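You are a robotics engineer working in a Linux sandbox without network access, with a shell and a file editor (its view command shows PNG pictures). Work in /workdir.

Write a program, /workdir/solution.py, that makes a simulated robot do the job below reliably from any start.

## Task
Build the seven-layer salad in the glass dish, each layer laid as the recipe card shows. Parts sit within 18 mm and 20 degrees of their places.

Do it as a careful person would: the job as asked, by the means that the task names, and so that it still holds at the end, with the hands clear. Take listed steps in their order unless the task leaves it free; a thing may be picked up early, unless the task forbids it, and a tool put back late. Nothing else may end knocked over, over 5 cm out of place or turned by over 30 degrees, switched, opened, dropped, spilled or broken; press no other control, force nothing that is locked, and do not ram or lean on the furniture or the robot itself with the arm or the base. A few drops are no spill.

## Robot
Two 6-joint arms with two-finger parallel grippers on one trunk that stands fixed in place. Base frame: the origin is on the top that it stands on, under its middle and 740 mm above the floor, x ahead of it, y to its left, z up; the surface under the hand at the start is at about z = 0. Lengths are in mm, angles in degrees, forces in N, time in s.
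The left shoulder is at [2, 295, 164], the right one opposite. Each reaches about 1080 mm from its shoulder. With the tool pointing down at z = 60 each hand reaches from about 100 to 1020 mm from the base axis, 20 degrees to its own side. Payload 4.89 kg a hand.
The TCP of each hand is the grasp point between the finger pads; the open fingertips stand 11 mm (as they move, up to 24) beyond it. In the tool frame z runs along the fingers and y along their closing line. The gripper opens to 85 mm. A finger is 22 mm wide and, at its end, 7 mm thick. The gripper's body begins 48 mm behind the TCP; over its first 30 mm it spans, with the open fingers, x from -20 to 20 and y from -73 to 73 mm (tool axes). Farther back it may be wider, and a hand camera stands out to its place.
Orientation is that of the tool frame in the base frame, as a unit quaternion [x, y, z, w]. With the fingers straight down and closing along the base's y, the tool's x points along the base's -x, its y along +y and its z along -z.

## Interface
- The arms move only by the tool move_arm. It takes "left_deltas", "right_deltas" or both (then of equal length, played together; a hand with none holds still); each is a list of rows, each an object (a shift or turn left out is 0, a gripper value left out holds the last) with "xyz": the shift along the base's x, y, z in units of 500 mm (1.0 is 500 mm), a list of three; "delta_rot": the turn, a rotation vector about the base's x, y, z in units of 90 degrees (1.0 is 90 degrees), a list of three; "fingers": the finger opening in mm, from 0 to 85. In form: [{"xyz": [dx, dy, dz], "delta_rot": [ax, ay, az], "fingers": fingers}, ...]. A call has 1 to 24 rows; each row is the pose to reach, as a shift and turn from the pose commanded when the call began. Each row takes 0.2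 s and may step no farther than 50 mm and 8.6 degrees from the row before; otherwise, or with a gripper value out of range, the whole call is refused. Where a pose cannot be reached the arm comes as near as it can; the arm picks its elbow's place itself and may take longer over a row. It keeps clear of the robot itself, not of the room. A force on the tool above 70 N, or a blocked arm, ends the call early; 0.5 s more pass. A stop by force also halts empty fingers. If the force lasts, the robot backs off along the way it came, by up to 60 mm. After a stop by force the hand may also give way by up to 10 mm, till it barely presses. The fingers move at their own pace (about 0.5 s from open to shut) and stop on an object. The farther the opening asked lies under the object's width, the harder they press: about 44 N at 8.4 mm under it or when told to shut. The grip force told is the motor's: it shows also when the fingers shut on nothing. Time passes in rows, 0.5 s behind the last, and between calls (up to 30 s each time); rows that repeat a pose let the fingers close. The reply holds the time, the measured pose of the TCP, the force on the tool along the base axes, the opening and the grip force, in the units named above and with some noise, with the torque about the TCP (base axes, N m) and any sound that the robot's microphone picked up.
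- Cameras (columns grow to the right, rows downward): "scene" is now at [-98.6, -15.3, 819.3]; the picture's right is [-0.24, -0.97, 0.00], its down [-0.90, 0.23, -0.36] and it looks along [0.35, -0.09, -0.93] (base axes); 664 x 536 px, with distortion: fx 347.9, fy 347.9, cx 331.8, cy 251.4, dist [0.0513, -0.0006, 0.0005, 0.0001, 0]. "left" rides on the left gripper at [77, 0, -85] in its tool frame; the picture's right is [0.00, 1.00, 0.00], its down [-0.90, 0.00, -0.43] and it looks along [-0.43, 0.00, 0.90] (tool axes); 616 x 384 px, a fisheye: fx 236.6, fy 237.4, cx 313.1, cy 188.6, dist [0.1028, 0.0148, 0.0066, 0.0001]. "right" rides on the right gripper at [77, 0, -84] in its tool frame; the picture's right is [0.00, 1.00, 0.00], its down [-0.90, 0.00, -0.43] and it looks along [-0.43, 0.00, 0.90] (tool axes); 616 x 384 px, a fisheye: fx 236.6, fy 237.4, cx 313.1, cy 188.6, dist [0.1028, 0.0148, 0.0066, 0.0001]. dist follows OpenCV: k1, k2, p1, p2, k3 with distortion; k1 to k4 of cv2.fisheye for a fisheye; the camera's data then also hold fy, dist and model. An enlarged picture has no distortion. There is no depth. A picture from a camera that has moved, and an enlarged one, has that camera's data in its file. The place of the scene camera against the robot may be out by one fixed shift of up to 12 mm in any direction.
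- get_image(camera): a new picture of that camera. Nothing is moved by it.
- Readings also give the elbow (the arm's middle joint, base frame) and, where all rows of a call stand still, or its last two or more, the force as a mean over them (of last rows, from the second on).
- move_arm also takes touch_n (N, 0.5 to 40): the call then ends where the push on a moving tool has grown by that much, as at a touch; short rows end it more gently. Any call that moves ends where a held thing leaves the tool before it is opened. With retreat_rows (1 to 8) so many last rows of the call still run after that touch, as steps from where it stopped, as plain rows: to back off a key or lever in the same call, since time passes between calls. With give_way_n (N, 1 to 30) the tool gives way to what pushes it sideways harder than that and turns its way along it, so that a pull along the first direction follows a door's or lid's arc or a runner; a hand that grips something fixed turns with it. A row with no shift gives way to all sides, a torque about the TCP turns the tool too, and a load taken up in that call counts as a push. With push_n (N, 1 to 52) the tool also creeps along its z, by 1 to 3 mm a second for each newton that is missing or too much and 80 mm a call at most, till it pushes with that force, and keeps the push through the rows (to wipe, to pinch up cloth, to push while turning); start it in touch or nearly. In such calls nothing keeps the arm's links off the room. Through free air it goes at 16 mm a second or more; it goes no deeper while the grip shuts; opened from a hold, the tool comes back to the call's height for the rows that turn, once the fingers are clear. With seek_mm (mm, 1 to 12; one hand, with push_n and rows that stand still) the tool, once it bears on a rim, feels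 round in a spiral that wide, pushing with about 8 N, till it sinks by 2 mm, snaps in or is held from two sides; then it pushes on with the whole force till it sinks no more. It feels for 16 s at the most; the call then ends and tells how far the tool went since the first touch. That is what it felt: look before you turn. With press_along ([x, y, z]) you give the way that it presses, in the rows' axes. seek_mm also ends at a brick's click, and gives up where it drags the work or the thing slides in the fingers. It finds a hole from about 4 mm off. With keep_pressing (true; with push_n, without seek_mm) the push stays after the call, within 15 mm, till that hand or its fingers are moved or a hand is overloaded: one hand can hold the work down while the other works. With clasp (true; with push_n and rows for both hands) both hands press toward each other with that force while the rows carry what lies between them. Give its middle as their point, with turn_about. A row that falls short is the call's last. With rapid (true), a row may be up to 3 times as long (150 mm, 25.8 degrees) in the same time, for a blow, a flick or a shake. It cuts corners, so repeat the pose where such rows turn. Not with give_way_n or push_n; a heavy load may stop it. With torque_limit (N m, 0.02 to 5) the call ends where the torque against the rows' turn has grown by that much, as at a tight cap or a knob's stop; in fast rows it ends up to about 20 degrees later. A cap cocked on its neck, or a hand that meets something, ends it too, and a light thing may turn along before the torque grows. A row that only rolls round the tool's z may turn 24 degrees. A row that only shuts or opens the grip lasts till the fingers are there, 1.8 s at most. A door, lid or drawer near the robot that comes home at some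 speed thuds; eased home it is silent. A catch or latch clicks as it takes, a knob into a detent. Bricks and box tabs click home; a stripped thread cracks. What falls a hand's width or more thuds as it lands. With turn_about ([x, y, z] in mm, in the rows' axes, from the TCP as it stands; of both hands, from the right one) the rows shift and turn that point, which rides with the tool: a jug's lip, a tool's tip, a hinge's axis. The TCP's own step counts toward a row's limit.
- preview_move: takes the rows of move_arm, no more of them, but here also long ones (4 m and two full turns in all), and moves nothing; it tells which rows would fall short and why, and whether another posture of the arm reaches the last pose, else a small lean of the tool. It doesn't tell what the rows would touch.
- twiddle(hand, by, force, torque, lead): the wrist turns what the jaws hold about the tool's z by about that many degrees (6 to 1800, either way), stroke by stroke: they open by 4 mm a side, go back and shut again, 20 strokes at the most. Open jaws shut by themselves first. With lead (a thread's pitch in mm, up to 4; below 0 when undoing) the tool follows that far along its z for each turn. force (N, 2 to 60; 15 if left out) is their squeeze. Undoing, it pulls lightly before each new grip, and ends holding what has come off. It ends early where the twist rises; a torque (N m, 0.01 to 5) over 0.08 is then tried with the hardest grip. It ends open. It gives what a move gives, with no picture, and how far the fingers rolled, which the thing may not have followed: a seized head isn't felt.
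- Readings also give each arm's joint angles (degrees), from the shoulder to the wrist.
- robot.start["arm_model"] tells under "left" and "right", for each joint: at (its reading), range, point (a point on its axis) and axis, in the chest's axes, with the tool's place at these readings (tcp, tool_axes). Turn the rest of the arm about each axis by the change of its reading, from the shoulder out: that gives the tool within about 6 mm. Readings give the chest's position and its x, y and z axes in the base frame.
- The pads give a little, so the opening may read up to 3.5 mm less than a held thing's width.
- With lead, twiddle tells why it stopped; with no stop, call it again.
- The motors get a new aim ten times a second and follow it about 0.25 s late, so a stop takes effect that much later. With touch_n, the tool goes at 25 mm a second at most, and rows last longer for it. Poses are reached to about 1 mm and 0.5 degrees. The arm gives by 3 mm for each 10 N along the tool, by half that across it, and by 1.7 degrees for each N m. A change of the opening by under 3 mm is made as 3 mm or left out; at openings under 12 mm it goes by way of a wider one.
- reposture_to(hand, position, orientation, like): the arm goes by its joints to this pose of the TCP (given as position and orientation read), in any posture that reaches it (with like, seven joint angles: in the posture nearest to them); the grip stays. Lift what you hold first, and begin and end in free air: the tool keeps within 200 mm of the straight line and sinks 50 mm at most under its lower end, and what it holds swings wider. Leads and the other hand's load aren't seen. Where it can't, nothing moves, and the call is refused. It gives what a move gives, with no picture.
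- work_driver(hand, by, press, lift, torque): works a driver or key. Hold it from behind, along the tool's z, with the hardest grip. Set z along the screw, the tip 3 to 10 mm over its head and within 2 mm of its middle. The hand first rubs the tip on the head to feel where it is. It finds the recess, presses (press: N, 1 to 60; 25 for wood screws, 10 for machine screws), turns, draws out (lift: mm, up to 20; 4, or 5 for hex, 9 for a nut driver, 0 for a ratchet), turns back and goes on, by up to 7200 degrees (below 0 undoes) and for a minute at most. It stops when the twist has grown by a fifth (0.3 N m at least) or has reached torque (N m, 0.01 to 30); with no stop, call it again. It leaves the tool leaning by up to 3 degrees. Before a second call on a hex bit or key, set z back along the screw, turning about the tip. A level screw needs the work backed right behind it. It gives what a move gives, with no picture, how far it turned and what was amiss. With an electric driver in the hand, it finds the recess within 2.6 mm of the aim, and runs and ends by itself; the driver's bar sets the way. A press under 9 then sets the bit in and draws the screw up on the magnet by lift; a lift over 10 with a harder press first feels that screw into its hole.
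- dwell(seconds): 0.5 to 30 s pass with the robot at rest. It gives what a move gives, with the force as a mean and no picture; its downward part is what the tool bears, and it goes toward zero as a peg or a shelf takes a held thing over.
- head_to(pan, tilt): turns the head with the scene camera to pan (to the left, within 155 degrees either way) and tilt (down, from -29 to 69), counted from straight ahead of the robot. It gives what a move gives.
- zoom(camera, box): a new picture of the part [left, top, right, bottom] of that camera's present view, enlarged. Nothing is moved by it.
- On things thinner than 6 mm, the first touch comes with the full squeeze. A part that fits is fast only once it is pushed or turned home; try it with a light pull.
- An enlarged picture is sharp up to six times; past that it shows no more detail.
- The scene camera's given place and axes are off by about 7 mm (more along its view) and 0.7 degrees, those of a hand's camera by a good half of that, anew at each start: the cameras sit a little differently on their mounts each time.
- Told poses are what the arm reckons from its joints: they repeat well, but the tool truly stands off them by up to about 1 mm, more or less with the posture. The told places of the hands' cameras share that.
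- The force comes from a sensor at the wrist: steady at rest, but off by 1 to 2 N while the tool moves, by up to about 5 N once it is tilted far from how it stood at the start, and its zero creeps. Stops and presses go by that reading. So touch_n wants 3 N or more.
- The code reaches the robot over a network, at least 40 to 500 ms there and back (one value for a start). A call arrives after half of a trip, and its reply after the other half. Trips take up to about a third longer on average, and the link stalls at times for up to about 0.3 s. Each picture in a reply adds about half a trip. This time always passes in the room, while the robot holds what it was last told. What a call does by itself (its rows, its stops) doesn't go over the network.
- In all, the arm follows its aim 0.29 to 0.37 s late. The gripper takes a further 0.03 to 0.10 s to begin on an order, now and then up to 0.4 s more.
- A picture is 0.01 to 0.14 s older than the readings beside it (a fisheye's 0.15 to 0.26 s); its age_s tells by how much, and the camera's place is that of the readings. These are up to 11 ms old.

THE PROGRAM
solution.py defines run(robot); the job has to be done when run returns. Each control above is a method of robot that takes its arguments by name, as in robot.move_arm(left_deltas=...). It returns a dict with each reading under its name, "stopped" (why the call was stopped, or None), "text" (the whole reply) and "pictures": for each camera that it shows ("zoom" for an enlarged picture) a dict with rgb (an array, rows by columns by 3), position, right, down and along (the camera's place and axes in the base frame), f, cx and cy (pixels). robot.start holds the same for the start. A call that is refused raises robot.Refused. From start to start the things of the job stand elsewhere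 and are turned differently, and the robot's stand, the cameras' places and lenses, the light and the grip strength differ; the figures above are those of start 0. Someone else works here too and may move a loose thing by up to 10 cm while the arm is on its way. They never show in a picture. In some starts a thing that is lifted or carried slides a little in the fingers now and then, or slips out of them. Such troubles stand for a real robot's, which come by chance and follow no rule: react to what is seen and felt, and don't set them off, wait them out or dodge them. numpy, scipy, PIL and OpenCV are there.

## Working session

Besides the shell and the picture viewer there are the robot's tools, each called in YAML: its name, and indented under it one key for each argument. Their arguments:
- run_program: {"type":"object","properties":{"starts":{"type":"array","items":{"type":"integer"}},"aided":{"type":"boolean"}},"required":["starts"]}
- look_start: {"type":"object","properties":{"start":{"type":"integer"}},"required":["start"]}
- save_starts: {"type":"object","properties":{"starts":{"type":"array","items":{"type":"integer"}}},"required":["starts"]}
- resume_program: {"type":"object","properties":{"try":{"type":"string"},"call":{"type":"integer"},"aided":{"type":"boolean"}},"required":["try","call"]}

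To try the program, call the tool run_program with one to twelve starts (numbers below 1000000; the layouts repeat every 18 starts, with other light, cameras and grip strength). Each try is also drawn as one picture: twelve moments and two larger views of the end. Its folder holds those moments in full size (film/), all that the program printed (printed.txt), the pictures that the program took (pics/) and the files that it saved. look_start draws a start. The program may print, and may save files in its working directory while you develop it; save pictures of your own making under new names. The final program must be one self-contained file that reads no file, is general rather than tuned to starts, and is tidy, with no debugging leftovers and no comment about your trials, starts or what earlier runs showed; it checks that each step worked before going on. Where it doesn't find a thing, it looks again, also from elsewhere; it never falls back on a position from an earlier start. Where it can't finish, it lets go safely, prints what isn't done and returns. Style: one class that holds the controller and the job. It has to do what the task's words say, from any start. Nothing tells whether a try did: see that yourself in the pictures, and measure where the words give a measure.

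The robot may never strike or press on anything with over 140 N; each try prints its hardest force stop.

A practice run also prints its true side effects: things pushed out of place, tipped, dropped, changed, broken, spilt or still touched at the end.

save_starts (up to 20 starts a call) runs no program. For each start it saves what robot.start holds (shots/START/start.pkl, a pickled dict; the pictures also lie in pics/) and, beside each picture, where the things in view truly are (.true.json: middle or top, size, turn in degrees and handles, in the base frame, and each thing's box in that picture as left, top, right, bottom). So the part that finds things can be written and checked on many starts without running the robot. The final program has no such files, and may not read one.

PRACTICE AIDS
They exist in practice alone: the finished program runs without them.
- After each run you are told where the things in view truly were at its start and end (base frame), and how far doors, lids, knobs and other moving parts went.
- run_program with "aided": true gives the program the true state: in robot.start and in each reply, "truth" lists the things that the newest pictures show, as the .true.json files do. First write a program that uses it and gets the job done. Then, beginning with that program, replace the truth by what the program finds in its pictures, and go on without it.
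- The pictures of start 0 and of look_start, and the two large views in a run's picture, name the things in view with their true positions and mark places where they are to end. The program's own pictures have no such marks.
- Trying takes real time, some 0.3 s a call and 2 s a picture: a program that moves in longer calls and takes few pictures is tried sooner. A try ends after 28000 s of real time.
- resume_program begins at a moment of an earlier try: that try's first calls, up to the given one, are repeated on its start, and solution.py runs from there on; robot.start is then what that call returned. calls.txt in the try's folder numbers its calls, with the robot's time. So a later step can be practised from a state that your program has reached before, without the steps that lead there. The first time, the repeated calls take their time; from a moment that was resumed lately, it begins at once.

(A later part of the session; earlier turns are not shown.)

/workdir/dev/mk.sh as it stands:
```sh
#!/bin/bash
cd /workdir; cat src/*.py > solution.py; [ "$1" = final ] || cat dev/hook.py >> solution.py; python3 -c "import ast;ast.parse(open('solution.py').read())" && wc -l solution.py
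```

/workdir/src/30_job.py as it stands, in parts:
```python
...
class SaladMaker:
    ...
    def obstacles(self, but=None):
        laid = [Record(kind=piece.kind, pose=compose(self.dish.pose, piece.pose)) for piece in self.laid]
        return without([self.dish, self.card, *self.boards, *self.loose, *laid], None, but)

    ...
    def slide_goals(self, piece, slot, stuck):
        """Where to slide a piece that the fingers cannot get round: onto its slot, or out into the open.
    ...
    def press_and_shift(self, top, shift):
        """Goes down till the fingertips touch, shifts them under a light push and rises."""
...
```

```bash
cd /workdir; sed -n 430,830p src/30_job.py
```

```text
        A piece in a steep grip does not go directly to the dish, nor does one that lies upside down.
        """
        kind, things = piece.kind, self.obstacles(but=piece)
        by_the_ends = kind is CAULIFLOWER or kind is PEA and len(piece.setbacks) > 3
        turns = range(0, 360, 20 if kind is ONION else 90 if by_the_ends else 180)
        shifts = [shift for shift in (0, -14, 14, -28, 28) if abs(shift) < kind.length / 4 - 2]
        variants = [(0, 0, 0, 20)] if plain else product(shifts, (0, 0.6), (0, 1.5, 3), (20, 12, 6))
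        deepest, yaw, options = min(kind.height - 1.5, 9), self.pose()[3], []
        for turn, pitch, (shift, levelled, less, spare) in product(turns, (0, -12, 12, -25, 25, -38, 38), variants):
            cost = (abs(wrap(piece.pose[3] + turn - yaw)) / 90 + abs(shift) / 4 + abs(pitch) / 4
                    + 3 * levelled + 2 * less + 36 / spare + 6 * (turn % 180 > 0 and kind is not ONION))
            options.append((cost, turn, shift, pitch, levelled, deepest - less, spare))
        for _, turn, shift, pitch, levelled, depth, spare in sorted(options):
            width = np.ptp(kind.outline @ [-np.sin(np.radians(turn)), np.cos(np.radians(turn))])
            opening, slope = min(width + spare, 85), compose(piece.pose, at(yaw=turn))[5]
            if levelled and abs(slope) < 6:
                continue
            pose = compose(piece.pose, at(shift, 0, kind.height / 2 - depth, turn, pitch, -levelled * slope),
                           at(x=-np.clip(pitch / 2.5, -11, 11), z=finger_reach(width - 3)))
            sweep = [(0, width - 3), (0, (width + opening) / 2), (0, opening), (12, opening), (45, opening)]
            swept = (carry(frame(pose), hand_points(span) + (0, 0, back)) for back, span in sweep)
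            if may_reach(self.hand, pose) and all(clearance(points, things, room) > 0.9 for points in swept):
                hold = compose(inverse(pose), piece.pose, at(yaw=turn if kind is ONION else 0))
                lifted = lift_from(self.hand, pose, shell(kind, hold))
                if lifted is not None:
                    yield Record(piece=piece, kind=kind, pose=hold, taken=pose, lifted=lifted, posture=(turn, pitch),
                                 width=width, opening=opening, direct=abs(pitch) < 30 and not piece.upturned)

    def placings(self, grip, slot):
        """The hand's poses that let the gripped piece down on its slot, the least drop and turn first."""
        options, things, points = [], self.obstacles(but=grip.piece), hand_points(grip.width + 5)
        period = 180 if grip.kind is PEA and len(grip.piece.setbacks) > 2 else grip.kind.period
        for turn in range(0, 360, period or 90):
            pose = compose(self.dish.pose, slot + at(yaw=turn), inverse(grip.pose))
            drop = 32
            while drop > 1 and clearance(carry(frame(pose + at(z=drop - 2)), points), things) > 1:
                drop -= 1
            if drop < 32 and may_reach(self.hand, pose):
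                swing = abs(unwound(self.hand, pose)[3] - self.pose()[3])
                options.append((drop + swing / 40, turn, pose + at(z=drop)))
        return [pose for _, _, pose in sorted(options)]

    def over_dish(self, pose):
        """The pose from which the hand goes straight down, high enough for a piece that hangs askew."""
        return pose + at(z=max(60, 150 - pose[2]))

    def plan(self, piece, slot, room, plain=False):
        """A grip with which the hand can both take the piece and lay it, with the way to above it; or None."""
        refused = set()
        for grip in self.grips(piece, room, plain):
            if grip.posture not in refused:
                hover, lifted = compose(grip.taken, at(z=45)), grip.lifted
                for placing in self.placings(grip, slot) if grip.direct else [self.way_back()[0]]:
                    over = self.over_dish(placing)
                    grip.way = self.route(hover, grip.taken, lifted, *detour(self.hand, lifted, over), over, placing)
                    if grip.way:
                        return grip
                refused.add(grip.posture)
                if len(refused) > 11:
                    break
        return None

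    def slides(self, piece):
        """The poses that a piece can be slid to in a straight line, the nearest first."""
        kind, things = piece.kind, self.obstacles(but=piece)
        body, sole = shell(kind, piece.pose + at(z=2)), shell(kind, piece.pose - at(z=2), -2)
        walls = without(things, *(board for board in self.boards if distance(board, sole).min() < 0))
        needed = min(clearance(body, walls), 0) - 1
        for length, angle in product((15, 28, 45, 80, 130, 180), np.radians(piece.pose[3] + np.arange(90, 450, 15))):
            shift = at(length * np.cos(angle), length * np.sin(angle))
            goal = dropped(kind, piece.pose + shift, things)
            on_table = (apart(goal, self.dish.pose) < apart(piece.pose, self.dish.pose)
                        or any(distance(board, goal[None, :3])[0] < 130 for board in self.boards))
            swept = np.vstack([body + share * shift[:3] for share in np.linspace(0.1, 1, 10)])
            if (on_table and abs(piece.pose[2] - goal[2]) < 7 and clearance(swept, walls) > needed
                    and off_bases(swept) > min(85, off_bases(body) - 1)):
                yield goal

    def slide_goals(self, piece, slot, stuck):
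        """Where to slide a piece that the fingers cannot get round: onto its slot, or out into the open.

        If it is stuck otherwise, any way will do that leads off from the dish.
        """
        kind, place = piece.kind, compose(self.dish.pose, slot)
        if self.in_dish(piece) and abs(piece.pose[2] - place[2]) < 5:
            yield at(*place[:2], piece.pose[2], piece.pose[3] - np.clip(turn_off(kind, piece.pose, place), -50, 50))
            return

        def room(pose):
            return distance(self.dish, shell(kind, pose)).clip(max=70).mean()

        yield from (goal for goal in self.slides(piece) if self.easy_at(piece, goal, slot))
        if stuck:
            goals = sorted(self.slides(piece), key=room, reverse=True)
            yield from (goal for goal in goals if room(goal) > room(piece.pose) + 2)

    def easy_at(self, piece, pose, slot):
        """Whether the piece would be easy to take if it lay at that pose."""
        known, piece.pose = piece.pose, pose
        try:
            return self.plan(piece, slot, 8, plain=True) is not None
        finally:
            piece.pose = known

    def slide(self, piece, slot, stuck=False):
        """Slides a piece under a light push of the fingertips on its top; tells whether there was a way to."""
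        kind, things, refused = piece.kind, self.obstacles(but=piece), 0
        for goal in self.slide_goals(piece, slot, stuck):
            for pitch, share, aside, turn in product((0, 35, -35, 15, -15), (0.35, 0.1), (0, -6, 6, -13, 13), (90, 270, 0, 180)):
                opening = share * (kind.length if turn % 180 else kind.width)
                tips = compose(at(0, aside, kind.height / 2, turn, pitch),
                               at(x=-11 * np.sign(pitch), z=finger_reach(opening)))
                start, end = (unwound(self.hand, compose(at(*pose[:4]), tips)) for pose in (piece.pose, goal))
                if refused < 12 and abs(end[3] - start[3]) < 60 and all(
                        may_reach(self.hand, pose)
                        and clearance(carry(frame(pose), hand_points(opening)), things, 1) > 1
                        for pose in np.linspace(start, end, 4)):
                    way = self.route(start + at(z=45), start, end)
                    refused += way is None
                    if way:
                        self.move(*way, fingers=float(opening))
                        self.press_and_shift(start, end - start)
                        piece.pose = goal
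                        return True
        return False

    def press_and_shift(self, top, shift):
        """Goes down till the fingertips touch, shifts them under a light push and rises."""
        unloaded = self.robot.dwell(seconds=0.5)[f"{self.hand}_contact_force"][2]
        if self.move(top + at(z=10), step=5, feel=True) and self.move(top - at(z=5), step=1.5, feel=True):
            raise RuntimeError("the fingertips felt nothing to slide")
        now = self.pose()
        path = [now] * 2 + path_through([now, now + shift], max(3, apart(shift, at()) / 18), 3) + [now + shift] * 2
        push = {"push_n": max(1.0, 3.5 + unloaded), "press_along": [0, 0, -1]}
        self.readings.update(self.robot.move_arm(**self.rows(path), **push))
        self.move(self.pose() + at(z=40), step=10)

    def take(self, grip):
        piece = grip.piece
        self.move(*grip.way, fingers=float(grip.opening))
        view = self.masked(self.look(), piece)
        seen = fit(piece.kind, piece.pose, [view], piece.kind.slack * [1, 1, 0, 1, 0, 0])
        if support(piece.kind, seen, view) < SEEN or apart(seen, piece.pose) > 5:
            raise RuntimeError(f"the {piece.kind.name} is no longer where it was seen")
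        near = compose(grip.taken, at(z=12))
        touched = not (self.move(near, step=5, feel=True) and self.move(grip.taken, step=2.5, feel=True))
        if np.linalg.norm((self.pose() - grip.taken)[:3]) > 3:
            raise RuntimeError(f"the fingers do not get down beside the {piece.kind.name}")
        if touched:
            self.move(compose(self.pose(), at(z=2)))
        self.close_on(grip)
        self.held, self.searches = grip, 0
        self.loose = without(self.loose, piece)
        self.move(self.pose() + at(z=15), step=8)
        self.move(grip.lifted, step=30)
        if self.track_held(self.look()) < 0.36 and grip.direct and grip.kind.length > 100 and len(piece.setbacks) < 3:
            raise RuntimeError(f"the {grip.kind.name} is not held as planned")

    def close_on(self, grip):
        """Closes the fingers on a piece, and tighter where it is dented. Cheddar and bacon break in a firm grip."""
        gentle = min(4.0, 0.8 + 9 / self.stiffness)
        squeeze, least = (5.7, 1.3) if grip.kind is CHEDDAR else (gentle if grip.kind is BACON else 6.5, 2)
        for aim in grip.width - squeeze - np.array([0, 1.5, 3]):
            self.set_fingers(aim + 4.8 if grip.kind is BACON else grip.opening)  # bacon is met slowly, from nearby
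            self.set_fingers(aim)
            if self.presses(least):
                break
        if not (self.presses(least) and self.opening() < grip.width + 7.5):
            self.set_fingers(grip.opening)
            raise RuntimeError(f"the fingers missed the {grip.kind.name}")
        if self.opening() > aim + 4:
            self.stiffness = self.readings[f"{self.hand}_finger_force"] / (self.opening() - aim)

    def turn_over(self):
        """Passes the held piece to the other hand, which takes it from its underside."""
        grip, giver, side = self.held, self.hand, SIDES[self.hand]
        taker, = set(SIDES) - {giver}
        given = compose(grip.pose, at(yaw=grip.posture[0]))
        taken = at(given[0] - np.copysign(34, given[0]), 0, 13 - grip.kind.height / 2 - finger_reach(grip.width - 3))
        meeting = at(400, -250 * side, 280, 30 * side, 0, -90 * side)
        poses = {giver: compose(meeting, inverse(given)), taker: compose(meeting + at(roll=180), inverse(taken))}
        backed = {hand: compose(pose, at(z=80)) for hand, pose in poses.items()}
        waiting = {giver: at(400, 150 * side, 280), taker: upright(backed[taker])}
        self.travel(waiting[giver])
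        self.hand, self.held, keeper, grip.opening = taker, None, giver, grip.width + 20
        try:
            self.move(*self.way_back()[1::-1], waiting[taker], backed[taker], fingers=grip.opening)
            self.hand = giver
            self.move(upright(backed[giver]), backed[giver], poses[giver])
            self.hand = taker
            self.move(compose(poses[taker], at(z=15)), step=20)
            self.move(poses[taker], step=2.5, feel=True)
            self.close_on(grip)
            self.hand, keeper, grip.pose, grip.piece.upturned = giver, taker, taken, False
            self.set_fingers(grip.opening)
        finally:
            for self.hand in (giver, taker) if keeper == taker else (taker, giver):
                self.move(backed[self.hand], step=20)
            for self.hand in (giver, taker):
                self.move(upright(backed[self.hand]), waiting[self.hand])
            self.hand, = set(SIDES) - {keeper}
            self.park()
            self.hand, self.held = keeper, grip
        self.check_load()

    def spare_place(self):
        """The hand's pose that puts the held piece down flat in the open, where it is easy to take again."""
        kind, things, side = self.held.kind, self.obstacles(), SIDES[self.hand]
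        spots = [at(x, y * side, 0, yaw) for x, y, yaw
                 in product(range(120, 451, 30), range(-200, 401, 30), (0, -90 * side, 90 * side, 180))]
        for spot in sorted(spots, key=lambda spot: apart(spot, (350, 300 * side)) + abs(spot[3])):
            place = dropped(kind, spot, things)
            pose = compose(place + at(z=3), inverse(self.held.pose))
            around = np.vstack([shell(kind, place, margin) for margin in (-5, 10, 25)]) + (0, 0, 2)
            if (place[2] < 14 + kind.height / 2 and np.ptp(floor_under(shell(kind, place), things)) < 1
                    and off_bases(place) > 280 and clearance(around, things) > 1 and may_reach(self.hand, pose)
                    and clearance(carry(frame(pose), hand_points(self.opening() + 10)), things) > 1
                    and self.route(pose + at(z=150), pose)):
                return pose
        raise RuntimeError(f"there is no room to put the {kind.name} down")

    def put_down(self, pose):
        self.travel(pose + at(z=150))
        self.move(pose + at(z=50), step=20)
        self.move(pose, step=4, feel=True)
        self.let_go()

    def placing_near(self, slot, known):
        """The pose to let go at, turned about as the `known` one."""
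        for pose in self.placings(self.held, slot):
            if abs(wrap(pose[3] - known[3])) < 45:
                return pose
        raise RuntimeError(f"the {self.held.kind.name} cannot be laid as it is held")

    def lay(self, slot):
        """Carries the held piece to its slot and lets it go there."""
        name, placings = self.held.kind.name, self.placings(self.held, slot)
        placing = next((pose for pose in placings if self.route(self.over_dish(pose), pose)), None)
        if placing is None:
            raise RuntimeError(f"the {name} cannot be brought to the dish")
        for least in (0.3, 0.2, 0.1):  # from within the dish, its rim may show but faintly
            self.find_dish(placing)
            placing = self.placing_near(slot, placing)
            self.travel(self.over_dish(placing))
            if self.move(placing + at(z=10), step=5, feel=True):
                view = self.look()
                self.track_held(view)
                placing = self.placing_near(slot, placing)
                rim = fit(DISH, self.dish.pose, [view], at(1.5, 1.5, 1.5, 0.5), (3, 2))
                if (support(DISH, rim, view, 2.5) > least and apart(placing, self.pose()) < 7
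                        and np.abs(wrap(placing - self.pose())[3:]).max() < 10):
                    self.move(placing, step=2, feel=True)
                    return self.let_go()
            self.move(self.over_dish(self.pose()), step=20)
        raise RuntimeError(f"the {name} does not go down into the dish")

    def let_go(self):
        """Opens a little and rises."""
        opening = max(self.held.width, self.opening()) + 5
        self.give_up_load()
        self.set_fingers(opening)
        self.move(self.pose() + at(z=12), step=6)
        self.move(self.over_dish(self.pose()), step=25)

    def lower_and_let_go(self):
        """The last resort: goes straight down till the held piece touches something, and leaves it there."""
        self.move(self.pose() * (1, 1, 0, 1, 1, 1), step=5, feel=True)
        self.let_go()

    def count_in(self, piece, slots):
        """Counts a piece as laid if it lies flat on an open slot; tells whether it does."""
        own = compose(inverse(self.dish.pose), piece.pose)
        for slot in [] if piece.upturned else self.open_slots(slots):
            if np.linalg.norm((own - slot)[:3]) < 13 and np.hypot(turn_off(piece.kind, own, slot), tilt_of(own)) < 15:
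                self.loose = without(self.loose, piece)
                piece.pose, piece.slot = at(*own[:2], slot[2], own[3]), slot
                self.laid.append(piece)
                return True
        return False

    def review(self, piece, slots):
        """Looks into the dish for a piece that has left the fingers, and for the others of its layer."""
        if apart(piece.pose, self.dish.pose) < 170:
            self.use(self.hand if self.hand in self.mounts else next(iter(self.mounts)))
            view = self.find_dish(self.pose())
            layer = [other for other in self.laid if other.kind is piece.kind]
            self.laid, self.loose = without(self.laid, *layer), self.loose + layer
            for other in layer:
                other.pose = compose(self.dish.pose, other.pose)
            for other in layer:
                if self.refine(other, [view], 60):
                    self.count_in(other, slots)
            if self.in_dish(piece) and self.refine(piece, [view], 80) or self.find_in_dish(piece, view, slots):
                self.count_in(piece, slots)
        self.unchecked = None

    def find_in_dish(self, piece, view, slots):
        known, piece.pose = piece.pose, compose(self.dish.pose, at(z=slots[0][2]))
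        if self.refine(piece, [view], 80) and self.in_dish(piece):
            return True
        piece.pose = known
        return False

    # ---- the order of things

    def hand_cost(self, hand, piece):
        out = np.linalg.norm(from_base(hand, piece.pose))
        awkward = 10 * max(0, 265 - out) + 0.5 * max(0, out - 700) + 10 * max(0, out - 880)
        blind = hand not in self.mounts and self.calibrations[hand] > 1
        return (min(awkward, 400) + 5000 * (out > 1030) + 1000 * blind + 30 * (hand != self.hand)
                + 200 * piece.setbacks.count(hand) - 500 * self.in_dish(piece))

    def recover(self):
        """After a setback: brings the hand up and puts down what it holds."""
        if self.hand and self.pose()[2] < 120:
            backed = compose(self.pose(), at(z=15))
            self.move(backed, self.over_dish(backed), step=20)
        if self.held:
            self.put_down(self.spare_place())

    def add_piece(self, kind, slots):
        """Takes the handiest piece of the kind to the first open slot, or searches for one."""
        pieces = [piece for piece in self.loose if piece.kind is kind]
        if not pieces:
            self.search_for(kind)
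            return
        hand, piece = min(product(SIDES, pieces), key=lambda choice: self.hand_cost(*choice))
        piece.setbacks.append(hand)
        self.use(hand)
        if hand not in self.mounts:
            self.calibrate()
        seen = self.inspect(piece)
        if self.count_in(piece, slots):
            return
        if not seen:
            self.loose = without(self.loose, piece)
            raise RuntimeError(f"the {kind.name} is not where it was seen")
        slot = min(self.open_slots(slots),
                   key=lambda slot: self.in_dish(piece) * apart(compose(self.dish.pose, slot), piece.pose))
        grip, shifts = self.plan(piece, slot, 4), piece.setbacks.count("shifted")
        if not grip and shifts < 3 and self.slide(piece, slot):
            piece.setbacks[-1] = "shifted"
            return
        grip = grip or self.plan(piece, slot, 1.5) or self.plan(piece, slot, 0)
        if not grip and self.slide(piece, slot, stuck=True):
            return
        if not grip:
            raise RuntimeError(f"the {hand} hand has no free grip on the {kind.name}")
        self.take(grip)
        if grip.direct:
            self.lay(slot)
            return
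        if piece.upturned:
            self.turn_over()
        self.put_down(self.spare_place())
        piece.setbacks[-1] = "shifted"

    def open_slots(self, slots):
        return [slot for slot in slots if not any(piece.slot is slot for piece in self.laid)]

    def attempt(self, step, *arguments):
        """Runs a step; tells whether it went through."""
        try:
            step(*arguments)
        except (RuntimeError, self.robot.Refused) as setback:
            print(f"Setback: {setback}.")
            return False
        return True

    def advance(self, kind, slots):
        """Does the next thing that a layer needs."""
        self.recover()
        if self.dish_lost:
            self.search_for(DISH)
        elif self.unchecked:
            self.review(self.unchecked, slots)
        else:
            self.add_piece(kind, slots)

    def build(self):
        if not self.attempt(self.clear_table):
            print("Not done: the whole salad, as the arms cannot move freely.")
            return
        for kind, slots in RECIPE:
            for _ in range(2 * len(slots) + 14):
                if self.open_slots(slots):
                    self.attempt(self.advance, kind, slots)
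            if self.open_slots(slots):
                print(f"Not done: the {kind.name} layer and those above it.")
                break
        if not self.attempt(self.recover) and self.held:
            self.attempt(self.lower_and_let_go)
        self.attempt(self.park)


def run(robot):
    SaladMaker(robot).build()
```

```bash
cd /workdir; cat src/20_vision.py; cat dev/hook.py
```

```text
# -------------------------------------------------------------------- vision

SEEN = 0.35  # the share of its outline that must show for a thing to count as seen


def tones(rgb):
    """Redness, blueness and brightness as logarithms, so that shade only adds to them."""
    red, green, blue = np.log(rgb.astype(np.float32) + 6).transpose(2, 0, 1)
    return np.dstack([red - green, blue - green, green])


def view_of(picture):
    """A picture as tones, with its camera's place and lens, and a mask of what it shows clearly."""
    place = np.eye(4)
    place[:3, :3] = Rotation.from_matrix(np.c_[picture["right"], picture["down"], picture["along"]]).as_matrix()
    place[:3, 3] = picture["position"]
    return Record(tones=tones(picture["rgb"]), clear=np.ones(picture["rgb"].shape[:2], np.float32), place=place,
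                  focal=np.array([picture["f"], picture.get("fy", picture["f"])]),
                  centre=np.array([picture["cx"], picture["cy"]]), fisheye=picture.get("model") == "fisheye",
                  bends=picture.get("dist", np.zeros(4)))


def project(view, points, place=None):
    """The pixels of the points, and how many pixels a millimetre takes there."""
    place = view.place if place is None else place
    seen = (np.asarray(points, float) - place[:3, 3]) @ place[:3, :3]
    across, depth = np.linalg.norm(seen[..., :2], axis=-1) + 1e-9, np.maximum(seen[..., 2], 1.0)
    if view.fisheye:
        ray, bends, depth = np.arctan2(across, seen[..., 2]), view.bends, np.hypot(across, depth)
    else:
        ray, bends = np.minimum(across / depth, 3), view.bends[:2]
    radius = ray * np.polyval(np.r_[bends[::-1], 1], ray ** 2)
    return seen[..., :2] * (radius / across)[..., None] * view.focal + view.centre, view.focal[0] / depth


def sample(image, pixels, outside=None):
    pixels = np.float32(pixels)
    border = cv2.BORDER_REPLICATE if outside is None else cv2.BORDER_CONSTANT
    return cv2.remap(image, pixels[..., 0], pixels[..., 1], cv2.INTER_LINEAR, None, border, outside or 0)


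def in_sight(view, pixels):
    return sample(view.clear, pixels[None], 0)[0] > 0.99


def copied(view):
    """The same view with a mask of its own."""
    return Record(**{**vars(view), "clear": view.clear.copy()})


def hide(view, points):
    """Marks what lies behind the hull of the points as out of sight."""
    hull = cv2.convexHull(np.int32(project(view, points)[0].clip(-9000, 9000)))
    cv2.fillConvexPoly(view.clear, hull, 0)


def merge(views, scale=1.2):
    """Joins views from one point, the later over the earlier, into one that looks straight down."""
    place = np.array([[0, -1, 0, 0], [-1, 0, 0, 0], [0, 0, -1, 0], [0, 0, 0, 1]], float)
    place[:3, 3] = views[0].place[:3, 3]
    ahead, aside = np.arange(1150, -200, -1 / scale), np.arange(750, -750, -1 / scale)
    ground = np.dstack([*np.meshgrid(ahead, aside, indexing="ij"), np.zeros((len(ahead), len(aside)))])
    merged = np.zeros(ground.shape, np.float32)
    for view in views:
        pixels = project(view, ground)[0]
        share = sample(cv2.blur(view.clear, (41, 41), borderType=cv2.BORDER_CONSTANT) * 2 - 1, pixels, 0).clip(0, 1)
        merged += share[..., None] * (sample(view.tones, pixels) - merged)
    return Record(tones=merged, clear=np.ones(ground.shape[:2], np.float32), place=place,
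                  focal=np.full(2, scale * place[2, 3]), fisheye=False, bends=np.zeros(4),
                  centre=scale * np.array([aside[0] - place[1, 3], ahead[0] - place[0, 3]]))


def silhouette(kind, pose, view):
    """The points of a thing's edge that the camera sees, in the thing's own frame."""
    eye = carry(np.linalg.inv(frame(pose)), view.place[:3, 3])
    facing = ((eye[:2] - kind.outline) * kind.normals).sum(axis=1) > 0
    return np.c_[kind.outline, np.where(facing, kind.edges[1], kind.edges[0])]


def find_edges(kind, pose, view, reach):
    """Looks up to `reach` mm to both sides of the expected outline for the real edge."""
    points, matrix = silhouette(kind, pose, view), frame(pose)
    pixels, scales = project(view, carry(matrix, points))
    sideways = np.c_[kind.normals[:, ::-1] * [-1, 1], np.zeros(len(points))]
    along = project(view, carry(matrix, points + sideways))[0] - pixels
    along /= np.linalg.norm(along, axis=1, keepdims=True) + 1e-9
    out = along[:, ::-1] * [-1, 1]
    scale = np.median(scales)
    blur = max(1.3, 0.55 * scale)
    offsets = np.arange(-int(2 * reach * scale + 6 * blur), int(2 * reach * scale + 6 * blur) + 1) / 2
    cue = view.tones @ kind.cue
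    spread = min(3.0, kind.length / 50) * scale
    lines = pixels[:, None] + offsets[:, None] * out[:, None]
    profile = np.mean([sample(cue, lines + shift * spread * along[:, None]) for shift in np.linspace(-1, 1, 5)], 0)
    taps = np.arange(-int(6 * blur), int(6 * blur) + 1) / 2
    kernel = -taps * np.exp(-0.5 * (taps / blur) ** 2)
    steps = cv2.filter2D(profile, -1, kernel[None] / kernel.clip(0).sum()) / kind.step
    merit = np.sqrt(steps.clip(0)) * np.exp(-0.5 * (offsets / (reach * scale)) ** 2)
    peaks = (steps >= np.roll(steps, 1, 1)) & (steps >= np.roll(steps, -1, 1)) & (np.abs(offsets) <= reach * scale)
    best = (merit * peaks).argmax(axis=1)
    rows = np.arange(len(points))
    shown = in_sight(view, pixels)
    weight = steps[rows, best].clip(0, 1) * peaks[rows, best] * shown
    return Record(points=points, out=out, found=lines[rows, best], weight=weight, shown=shown,
                  miss=np.abs(offsets[best]) / scale, scale=scale)


def fit(kind, pose, views, slack, reaches=(5, 3, 2), mount_slack=(0,) * 6):
    """Fits a thing's pose to its edges in the views, near `pose` by the `slack` of each value.

    With a mount_slack it also finds how the camera sits off its told place, and corrects the views.
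    """
    slack = np.r_[slack, mount_slack].astype(float)
    free, start = slack > 0, np.r_[pose, np.zeros(6)]
    state, told = start.copy(), [view.place for view in views]

    def misfit(values, edges):
        state[free] = values
        matrix, mount = frame(state[:6]), frame(state[6:])
        misses = [(values - start[free]) / slack[free]]
        for view, place, edge in zip(views, told, edges):
            pixels = project(view, carry(matrix, edge.points), place @ mount)[0]
            miss = ((pixels - edge.found) * edge.out).sum(axis=1) / edge.scale
            misses.append(edge.weight * miss / (1 + (miss / (0.2 * reach + 0.4)) ** 2) ** 0.35)
        return np.concatenate(misses)

    for reach in reaches:
        edges = [find_edges(kind, state[:6], view, reach) for view in views]
        state[free] = least_squares(misfit, state[free], args=(edges,), max_nfev=15).x
        for view, place in zip(views, told):
            view.place = place @ frame(state[6:])
    return state[:6].copy()


def coloured(kind, shades):
    """Where the tones are those of the kind."""
    hue, yellow = shades[..., 0] + 0.17 * shades[..., 1], -shades[..., 1]
    return (kind.hue[0] < hue) & (hue < kind.hue[1]) & (kind.yellow[0] < yellow) & (yellow < kind.yellow[1])


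def shows_colour(kind, pose, view):
    """Whether a thing's face has its colour there; the brightest part may be washed out and is left out."""
    pixels = project(view, carry(frame(pose), kind.face))[0]
    shades = sample(view.tones, pixels[None])[0][in_sight(view, pixels)]
    if len(shades) < 20:
        return False
    return coloured(kind, np.median(shades[shades[:, 2] <= np.percentile(shades[:, 2], 65)], axis=0))


def edge_share(kind, pose, view, band=1.5, part=slice(None)):
    """How much of the outline, or of a part of it, shows as an edge: from 0 to 1."""
    edge = find_edges(kind, pose, view, 3)
    on_edge, shown = (edge.weight * np.exp(-(edge.miss / max(band, band / edge.scale)) ** 4))[part], edge.shown[part]
    return float(on_edge.sum() / max(shown.sum(), 0.6 * len(shown)))


def support(kind, pose, view, band=1.5):
    """How well a view bears out a thing at that pose: its edges count, if the colour is right."""
    return edge_share(kind, pose, view, band) if shows_colour(kind, pose, view) else 0.0


def groove(pose, view):
    """How much darker a celery stick is in its middle than at both edges, as it is with its hollow side up."""
    face = np.dstack(np.meshgrid(np.arange(-48, 49, 8), np.arange(-10, 10.1, 0.5), [0]))
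    shades = sample(view.tones, project(view, carry(frame(pose), face))[0])[..., 2]
    across = np.convolve(np.median(shades - shades.mean(axis=0), axis=1), np.ones(5) / 5, "valid")
    return min(across[:9].max(), across[-9:].max()) - across[9:-9].min()


def search(kind, view, pose, radius, cell, swing, count):
    """Slides and turns the outline round `pose` on a grid; gives the likeliest poses."""
    size = np.hypot(kind.length, kind.width) / 2
    half = min(swing, kind.period / 2)
    turns = np.linspace(-half, half, 2 * int(np.ceil(half / np.degrees(2 * cell / size))) + 1)
    inner, margin = int(radius / cell), int(size / cell) + 4
    axis = np.arange(-inner - margin, inner + margin + 1) * cell
    grid = np.dstack(np.meshgrid(axis + pose[0], axis + pose[1], indexing="ij"))
    smooth = cv2.GaussianBlur(view.tones, (0, 0), max(0.7, 0.45 * cell * project(view, pose[:3])[1]))

    @cache
    def plan_at(level):
        pixels = project(view, np.dstack([grid, np.full(grid.shape[:2], level)]))[0]
        return sample(smooth, pixels), sample(view.clear, pixels, 0)

    @cache
    def edge_map(level, heading):
        shades, clear = plan_at(level)
        slope_x, slope_y = np.gradient(shades @ kind.cue * 2 / kind.step)
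        cos, sin = np.float32([np.cos(heading * np.pi / 12), np.sin(heading * np.pi / 12)])
        falling = -(slope_x * cos + slope_y * sin) - np.abs(slope_y * cos - slope_x * sin)
        falling = np.sqrt(falling.clip(0, 1.5)) * clear
        return 0.3 * falling + 0.7 * cv2.dilate(falling, np.ones((3, 3)))

    def under(image, point):
        row, column = np.rint((point[:2] - pose[:2]) / cell).astype(int) + margin
        return image[row:row + 2 * inner + 1, column:column + 2 * inner + 1]

    shades, clear = plan_at(pose[2] + kind.edges[0])
    colour = coloured(kind, cv2.GaussianBlur(shades, (0, 0), 2 / cell)) * clear
    best, best_turn = np.zeros((2, 2 * inner + 1, 2 * inner + 1), np.float32)
    for turn in turns:
        turned = pose + at(yaw=turn)
        normals = kind.normals @ frame(turned)[:2, :2].T
        headings = np.rint(np.arctan2(normals[:, 1], normals[:, 0]) * 12 / np.pi).astype(int) % 24
        score = sum(under(edge_map(round(point[2] / 3) * 3, heading), point) for point, heading
                    in zip(carry(frame(turned), silhouette(kind, turned, view)), headings)) / len(headings)
        face = carry(frame(turned), kind.face[::9])
        score *= np.minimum(1, sum(under(colour, point) for point in face) / (0.6 * len(face)))
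        best_turn[score > best] = turn
        best = np.maximum(best, score)
    poses = []
    while len(poses) < count and best.max() > 0.2:
        row, column = np.unravel_index(best.argmax(), best.shape)
        poses.append(pose + at((row - inner) * cell, (column - inner) * cell, yaw=best_turn[row, column]))
        taken = (carry(frame(poses[-1]), kind.face)[:, :2] - pose[:2]) / cell + inner
        cv2.fillConvexPoly(best, cv2.convexHull(np.int32(np.rint(taken[:, ::-1]))), 0)
    return poses


def detect(kind, view, guess, radius, count=1, swing=180):
    """Up to `count` things of a kind round the guess, the clearest first."""
    cell = np.clip(radius / 50, 1.5, 2.5) * (2 if kind.width > 200 else 1)
    poses = [fit(kind, pose, [view], kind.slack, (3 * cell, 2.5 * cell, 4, 2.5))
             for pose in search(kind, view, guess, radius, cell, swing, count + 3)]
    view, found = copied(view), []
    while poses and len(found) < count:
        scores = [support(kind, pose, view) for pose in poses]
        if max(scores) < SEEN:
            break
        found.append(Record(kind=kind, pose=poses.pop(np.argmax(scores)), score=max(scores)))
        hide(view, shell(kind, found[-1].pose, 3))
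    return found


# ---- development harness (not part of the final program)
import pickle, time, traceback
NAMES={'lettuce':'iceberg slab','cauliflower':'cauliflower slice','onion':'onion slice','celery':'celery stick','pea pod':'pea pod','cheddar':'cheddar slice','bacon':'bacon rasher','dish':'glass dish','board':'prep board','card':'recipe card'}
np.set_printoptions(precision=1,suppress=True,linewidth=250)
class Spy:
    def __init__(s,r): s.r=r; s.start=r.start; s.Refused=r.Refused; s.calls=[]; s.truth=[]; s.t=0; s.lines=[]
    def __getattr__(s,n):
        def f(**k):
            r=getattr(s.r,n)(**k); s.t=r.get('time_s',s.t)
            if n=='move_arm' and r.get('truth'): s.watch(r)
            s.truth=r.get('truth') or []
            c={a:b for a,b in r.items() if a!='pictures'}
            c['pictures']={a:{x:(cv2.imencode('.png',y)[1] if x=='rgb' else y) for x,y in p.items()} for a,p in (r.get('pictures') or {}).items()}
            s.calls.append((n,k,c))
            if n=='preview_move' and 'every row' not in r['text']: s.log('    preview:',r['text'][:150].replace('\n',' '))
            if n=='move_arm' and (r['stopped'] or 'reach' in r['text']): s.log('    move:',r['stopped'],[l[:140] for l in r['text'].split('\n') if 'reach' in l],{a:b for a,b in r.items() if 'contact' in a})
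            if n=='move_arm' and 'sound' in r['text']: s.log('    sound:',[l for l in r['text'].split('\n') if 'sound' in l])
            return r
        return f
    def watch(s,r):
        d=s.d; h=d.hand
        if not h: return
        M=np.eye(4); M[:3,:3]=Rotation.from_quat(r[h+'_orientation']).as_matrix()@TOOL_AXES; M[:3,3]=r[h+'_position']; old=s.truth; own=None
        if d.held:
            T=[t for t in r['truth'] if t['name']==NAMES[d.held.kind.name]]
            if T:
                own=min(T,key=lambda t:np.linalg.norm(t['centre']-M[:3,3])); p=carry(np.linalg.inv(M),own['centre'])
                if s.inhand is not None and np.linalg.norm(p-s.inhand)>2.8: s.log('    SLIDE',own['name'],s.inhand,'->',p,'tilt',own['tilt'],'w',r[h+'_width'],'tcp',M[:3,3])
                s.inhand=p
        else: s.inhand=None
        for t in r['truth']:
            O=[o for o in old if o['name']==t['name']]
            if t is own or t['name']=='prep board' or len(O)!=sum(x['name']==t['name'] for x in r['truth']): continue
            o=min(O,key=lambda o:np.linalg.norm(np.subtract(o['centre'],t['centre'])))
            if apart(o['centre'],t['centre'])>3.5 or abs(o['tilt']-t['tilt'])>12: s.log('    MOVED',t['name'],o['centre'],o['yaw'],o['tilt'],'->',t['centre'],t['yaw'],t['tilt'],'tcp',np.array(d.readings[h+'_position']),'->',M[:3,3])
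    def log(s,*a): s.lines.append(f'{len(s.calls):4d} {s.t:5.0f} '+' '.join(map(str,a)))
class Dev(SaladMaker):
    def err(s,kind,pose):
        T=[t for t in s.robot.truth if t['name']==NAMES[kind.name]]
        if not T: return f'at {pose}'
        t=min(T,key=lambda t:apart(t['centre'],pose)); y=t['yaw']+(90 if kind is PEA else 0)
        return f"at {pose} ERR {pose[:3]-t['centre']} yaw {wrap(pose[3]-y,kind.period or 1e-6):.1f} tilt {tilt_of(pose):.0f}/{t['tilt']}"
    def snap(s,tag,**k):
        import copy
        s.snaps.append(dict(tag=tag,call=len(s.robot.calls),**k,state=copy.deepcopy({a:dump(b) for a,b in vars(s).items() if a not in('robot','snaps','readings')})))
    def survey(s):
        super().survey(); s.robot.log('survey',' '.join(f'{p.kind.name[:4]}{p.score*100:.0f}' for p in [s.dish,s.card,*s.boards,*s.loose] if p and hasattr(p,'score')))
    def calibrate(s):
        super().calibrate(); s.robot.log('calib',s.hand,pose_of(s.mounts[s.hand]),'shift',s.scene_shift[:2],'white',s.whites[s.hand]*100,s.err(DISH,s.dish.pose))
    def inspect(s,p):
        s.robot.log('==',p.kind.name,s.hand,p.pose); s.snap('inspect',piece=dump(p)); r=super().inspect(p); s.robot.log('  inspect',r,'UPTURNED'*int(p.upturned),s.err(p.kind,p.pose)); return r
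    def plan(s,p,slot,room,plain=False):
        if plain: return super().plan(p,slot,room,plain)
        if room==4: s.snap('plan',piece=dump(p),slot=slot)
        t=time.process_time(); g=super().plan(p,slot,room); s.robot.log(f'  plan{room}',*((g.taken,'hold',g.pose,f'open {g.opening:.0f}') if g else ['none']),f'{time.process_time()-t:.1f}s'); return g
    def slide(s,p,slot,stuck=False):
        a=p.pose.copy(); r=super().slide(p,slot,stuck); s.robot.log('  SHOVE',r,'stuck'*stuck,p.kind.name,a[:4],'by',(p.pose-a)[:4],s.err(p.kind,p.pose).split(']',1)[1]); return r
    def set_fingers(s,o):
        super().set_fingers(o); s.robot.log(f'  fingers {o:.1f}->',s.opening(),s.readings[s.hand+'_finger_force'],s.readings[s.hand+'_contact_force'],'z',s.pose()[2])
    def track_held(s,v):
        s.snap('held'); own=copied(v); r=super().track_held(v); w=compose(s.pose(),s.held.pose)
        s.robot.log('  held',s.held.pose,f'sup {support(s.held.kind,w,own):.2f} w {s.opening()} f {s.readings[s.hand+"_finger_force"]}',s.err(s.held.kind,w).split(']',1)[1],f'm {r:.2f}'); return r
    def turn_over(s): s.robot.log('  TURN OVER'); s.snap('turn'); super().turn_over()
    def put_down(s,p): s.robot.log('  PUT DOWN',p); super().put_down(p)
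    def track_dish(s,v):
        s.snap('dish'); r=super().track_dish(v); s.robot.log('  dish',r,f'sup {support(DISH,s.dish.pose,v):.2f}',s.err(DISH,s.dish.pose)); return r
    def count_in(s,p,slots):
        w=p.pose.copy(); r=super().count_in(p,slots)
        s.robot.log('  laid' if r else '  not in place',compose(inverse(s.dish.pose),w)[[0,1,3]],s.err(p.kind,w).split(']',1)[1]) if r or s.in_dish(p) else 0
        return r
    def review(s,p,slots):
        s.snap('review'); super().review(p,slots)
        for p in s.loose:
            if s.in_dish(p): s.robot.log('  STRAY',s.err(p.kind,p.pose))
    def sweep(s,k): s.robot.log('SWEEP',k.name); super().sweep(k)
    def let_go(s): s.snap('letgo'); super().let_go()
    def attempt(s,step,*a):
        def f():
            try: step(*a)
            except Exception as e: s.robot.log('  SETBACK',repr(e)[:170]); raise
        return super().attempt(f)
def dump(o):
    if isinstance(o,list): return [dump(x) for x in o]
    if isinstance(o,Record): return {'_kind':o.name} if hasattr(o,'outline') else {'_rec':{a:dump(b) for a,b in vars(o).items()}}
    return o
def run(robot):
    spy=Spy(robot); d=spy.d=Dev(spy); spy.inhand=None; d.snaps=[]
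    try: d.build()
    except Exception: spy.log(traceback.format_exc()); print(traceback.format_exc()[-900:])
    finally:
        pickle.dump(dict(calls=spy.calls,snaps=d.snaps,start={k:v for k,v in robot.start.items() if k!='pictures'}),open('log.pkl','wb')); open('trace.txt','w').write('\n'.join(spy.lines)+'\n')
```

```bash
cd /workdir; python3 - <<'E'
p='src/30_job.py'; s=open(p).read()
old='''        kind, things, refused = piece.kind, self.obstacles(but=piece), 0
        for goal in self.slide_goals(piece, slot, stuck):
            for pitch, share, aside, turn in product((0, 35, -35, 15, -15), (0.35, 0.1), (0, -6, 6, -13, 13), (90, 270, 0, 180)):
'''
new='''        kind, things, refused = piece.kind, self.obstacles(but=piece), 0
        offsets = [aside for aside in (0, -6, 6, -13, 13) if abs(aside) < kind.width / 2]
        for goal in self.slide_goals(piece, slot, stuck):
            for pitch, share, aside, turn in product((0, 35, -35, 15, -15), (0.35, 0.1), offsets, (90, 270, 0, 180)):
'''
assert old in s; s=s.replace(old,new)
old='''                        self.press_and_shift(start, end - start)
'''
new='''                        self.press_and_shift(start, (end - start) * (1, 1, 0, 1, 0, 0))
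'''
assert old in s; s=s.replace(old,new)
open(p,'w').write(s)
E
awk 'length>120 {print FILENAME": "FNR": "length}' src/*.py; dev/mk.sh; cat dev/rs.py; dev/tr.sh 043_start1144 330 470 2>/dev/null | head -60 || true; ls runs | tail -3
```

```text
1484 solution.py
# rs.py RUN CALL [script] : builds solution.py that resumes from the snapshot at or before CALL
from lab import *
import base64
log=load(sys.argv[1]); sn=snap_at(log,int(sys.argv[2])); d=restore(log,sn)
rd={k:v for k,v in d.readings.items() if k.startswith(('left_','right_'))}
blob=base64.b64encode(pickle.dumps((sn['state'],rd))).decode()
body=open(sys.argv[3]).read() if len(sys.argv)>3 else 'def test(d,robot):\n    Dev.clear_table=lambda s:None; d.build()\n'
os.system('/workdir/dev/mk.sh')
open('/workdir/solution.py','a').write(f'''
import base64
KINDS={{k.name:k for k in (LETTUCE,CAULIFLOWER,ONION,CELERY,PEA,CHEDDAR,BACON,DISH,BOARD,CARD)}}
def undump(o):
    if isinstance(o,list): return [undump(x) for x in o]
    if isinstance(o,dict) and '_kind' in o: return KINDS[o['_kind']]
    if isinstance(o,dict) and '_rec' in o: return Record(**{{a:undump(b) for a,b in o['_rec'].items()}})
    return o
{body}
def run(robot):
    spy=Spy(robot); d=spy.d=Dev(spy); spy.inhand=None; d.snaps=[]
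    state,rd=pickle.loads(base64.b64decode("{blob}")); d.readings.update(rd); d.dish_lost=False
    for a,b in state.items(): setattr(d,a,undump(b))
    if d.unchecked: d.unchecked=min(d.loose,key=lambda p:apart(p.pose,d.unchecked.pose)+99*(p.kind is not d.unchecked.kind))
    for p in d.laid+d.loose: p.upturned=getattr(p,'upturned',False)
    for p in d.laid: p.slot=next(s for k,S in RECIPE for s in S if k is p.kind and np.allclose(s,p.slot))
    try: test(d,spy)
    except Exception: spy.log(traceback.format_exc()); print(traceback.format_exc()[-900:])
    finally:
        pickle.dump(dict(calls=spy.calls,snaps=d.snaps,start={{**{{k:v for k,v in robot.start.items() if k!='pictures'}},**rd}}),open('log.pkl','wb')); open('trace.txt','w').write('\\n'.join(spy.lines)+'\\n')
''')
print('resume at call',sn['call'],sn['tag'])
 330 473 fingers 8.9-> 15.3 15.3 [-0.3, -0.6, 0.2] z 38.6
 343 489 fingers 20.4-> 20.4 0.1 [-0.2, -0.5, -0.1] z 86.2
 348 494 laid [-42.4 -0.4 90.5] ERR [-0.4 -0.4 0.5] yaw 1 tilt 0/0
 348 494 laid [43.1 0.1 90.3] ERR [ 0.3 -0.8 0.5] yaw 0.8 tilt 0/0
 348 494 == pea pod left [ 263.8 -362.6 17.5 -96.1 0 -0 ]
 354 501 inspect True at [ 262.8 -362.2 17.5 -96.1 0 -0 ] ERR [-0.2 0.8 -0.5] yaw 0.9 tilt 0/0
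 355 501 plan4 [ 262.8 -362.2 38.5 83.9 0 0 ] hold [ 0 0 -21 -180 0 0.] open 35 0.1s
 360 510 fingers 35.4-> 35.4 0.1 [-0.1, -0.9, -0.3] z 38.2
 361 512 fingers 8.9-> 15.3 15 [-0.4, -0.7, 0] z 38.1
 375 534 fingers 20.4-> 20.4 0.1 [-0.7, -0.5, 0] z 85.8
 380 539 laid [-43 -0.5 90.2] ERR [-0.5 0.2 0.5] yaw 0.7 tilt 0/0
 380 539 laid [42.4 0.2 90.6] ERR [ 0.4 -0.1 0.5] yaw 1.1 tilt 0/0
 380 539 laid [ 0.1 1.7 90 ] ERR [-0.2 0.1 0.5] yaw 0.5 tilt 0/0
 384 552 == cheddar right [ 397.9 -396.4 15.6 -67.8 9.9 4.1]
 390 558 inspect True at [ 398.6 -395.8 15.7 -67.5 10 4.1] ERR [-0.4 0.2 -0.3] yaw -0.5 tilt 11/10
 391 558 plan4 [ 398.6 -399.5 34.9 112.5 -10 -4.1] hold [ 0 -0 -19.5 -180 0 -0 ] open 76 0.1s
 396 567 fingers 76.0-> 76.5 0.1 [-0.4, 0.6, 0.1] z 35.3
 397 569 fingers 50.3-> 51.3 1.3 [-1, 0, 2.1] z 35.9
 402 576 SLIDE cheddar slice [ 0.3 0.1 -21.2] -> [ 8 1.5 -196.5] tilt 0 w 50.3 tcp [215.1 60.5 200.5]
 405 579 SETBACK ('the cheddar slipped out')
 412 592 == cheddar left [217.5 62.3 4 -92.8 0 0 ]
 418 596 inspect True at [213.7 68.7 4 -91.8 0 -0 ] ERR [-0.3 0.7 0 ] yaw 0.2 tilt 0/0
 418 596 plan4 none 0.7s
 418 596 SHOVE False cheddar [213.7 68.7 4 -91.8] by [0 0 0 0.] ERR [-0.3 0.7 0 ] yaw 0.2 tilt 0/0
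 418 596 plan1.5 none 0.8s
 418 596 plan0 none 0.7s
 418 596 SETBACK ('the left hand has no free grip on the cheddar')
 418 596 == cheddar left [213.7 68.7 4 -91.8 0 -0 ]
 424 604 inspect True at [213.8 68.7 4 -91.7 0 -0 ] ERR [-0.2 0.7 0 ] yaw 0.3 tilt 0/0
 424 604 plan4 none 0.7s
 424 604 SHOVE False cheddar [213.8 68.7 4 -91.7] by [0 0 0 0.] ERR [-0.2 0.7 0 ] yaw 0.3 tilt 0/0
 424 604 plan1.5 none 0.7s
 424 604 plan0 none 0.7s
 424 604 SETBACK ('the left hand has no free grip on the cheddar')
 428 618 == cheddar right [213.8 68.7 4 -91.7 0 -0 ]
 434 623 inspect True at [213.9 67.1 4 -92.6 0 -0 ] ERR [-0.1 -0.9 0 ] yaw -0.6 tilt 0/0
 434 623 plan4 none 0.7s
 434 623 SHOVE False cheddar [213.9 67.1 4 -92.6] by [0 0 0 0.] ERR [-0.1 -0.9 0 ] yaw -0.6 tilt 0/0
 434 623 plan1.5 none 0.6s
 434 623 plan0 none 0.7s
 434 623 SETBACK ('the right hand has no free grip on the cheddar')
 434 623 == cheddar right [213.9 67.1 4 -92.6 0 -0 ]
 440 631 inspect True at [213.9 67.2 4 -92.5 0 -0 ] ERR [-0.1 -0.8 -0 ] yaw -0.5 tilt 0/0
 440 631 plan4 none 0.7s
 440 631 SHOVE False cheddar [213.9 67.2 4 -92.5] by [0 0 0 0.] ERR [-0.1 -0.8 -0 ] yaw -0.5 tilt 0/0
 440 631 plan1.5 none 0.7s
 440 631 plan0 none 0.7s
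 440 631 SETBACK ('the right hand has no free grip on the cheddar')
 444 646 == cheddar left [213.9 67.2 4 -92.5 0 -0 ]
 450 651 inspect True at [213.6 68.6 4 -91.7 0 -0 ] ERR [-0.4 0.6 0 ] yaw 0.3 tilt 0/0
 450 651 plan4 none 0.7s
 450 651 SHOVE False cheddar [213.6 68.6 4 -91.7] by [0 0 0 0.] ERR [-0.4 0.6 0 ] yaw 0.3 tilt 0/0
 450 651 plan1.5 none 0.7s
 450 651 plan0 none 0.7s
 450 651 SETBACK ('the left hand has no free grip on the cheddar')
 450 651 == cheddar left [213.6 68.6 4 -91.7 0 -0 ]
 456 660 inspect True at [213.7 68.7 4 -91.8 0 -0 ] ERR [-0.3 0.7 0 ] yaw 0.2 tilt 0/0
 456 660 plan4 none 0.7s
 456 660 SHOVE False cheddar [213.7 68.7 4 -91.8] by [0 0 0 0.] ERR [-0.3 0.7 0 ] yaw 0.2 tilt 0/0
 456 660 plan1.5 none 0.7s
043_start1151
043_start1152
043_start1153
```

```bash
cd /workdir/dev; python3 rs.py 043_start1144 412
```

```text
1484 solution.py
resume at call 412 inspect
```

resume_program:
  try: "043_start1144"
  call: 412
  aided: true

```text
start 1144: the program ran to its end; ended at 772 s after 129 calls; force stops 0; side effects: none; picture: runs/044_start1144/film.png
truly, at the start (base frame, mm): glass dish middle [293.0, 21.0, 40.0], turned -92.0 degrees; iceberg slab middle [428.0, 328.0, 22.0], turned 175.0 degrees; cauliflower slice middle [386.0, 178.0, 18.0], turned -70.0 degrees; cauliflower slice middle [303.0, 184.0, 18.0], turned -86.0 degrees; onion slice middle [347.0, -177.0, 17.0], turned -4.0 degrees; onion slice middle [398.0, -256.0, 17.0], turned 23.0 degrees; celery stick middle [328.0, 318.0, 18.0], turned -91.0 degrees; celery stick middle [273.0, 312.0, 18.0], turned -89.0 degrees; pea pod middle [276.0, -187.0, 18.0], turned 5.0 degrees; pea pod middle [239.0, -295.0, 18.0], turned -87.0 degrees; pea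 pod middle [263.0, -363.0, 18.0], turned 173.0 degrees; cheddar slice middle [399.0, -395.0, 16.0], turned -67.0 degrees; bacon rasher middle [318.0, -299.0, 16.0], turned -88.0 degrees; bacon rasher middle [164.0, 134.0, 4.0], turned -100.0 degrees; recipe card middle [549.0, -62.0, 133.0], turned -89.0 degrees; prep board middle [312.0, -254.0, 6.0], turned -89.0 degrees
truly, at the end (base frame, mm): glass dish middle [293.0, 21.0, 40.0], turned -92.0 degrees; iceberg slab middle [294.0, 20.0, 16.0], turned 88.0 degrees; cauliflower slice middle [293.0, -20.0, 32.0], turned -93.0 degrees; cauliflower slice middle [295.0, 55.0, 32.0], turned -93.0 degrees; onion slice middle [295.0, 53.0, 42.0], turned -6.0 degrees; onion slice middle [294.0, -15.0, 42.0], turned 65.0 degrees; celery stick middle [275.0, 18.0, 53.0], turned -92.0 degrees; celery stick middle [311.0, 20.0, 53.0], turned -92.0 degrees; pea pod middle [295.0, 63.0, 64.0], turned -93.0 degrees; pea pod middle [291.0, -22.0, 64.0], turned -93.0 degrees; pea pod middle [295.0, 20.0, 64.0], turned -93.0 degrees; cheddar slice middle [291.0, 20.0, 74.0], turned -92.0 degrees; bacon rasher middle [311.0, 20.0, 82.0], turned -92.0 degrees; bacon rasher middle [275.0, 23.0, 82.0], turned -92.0 degrees
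```

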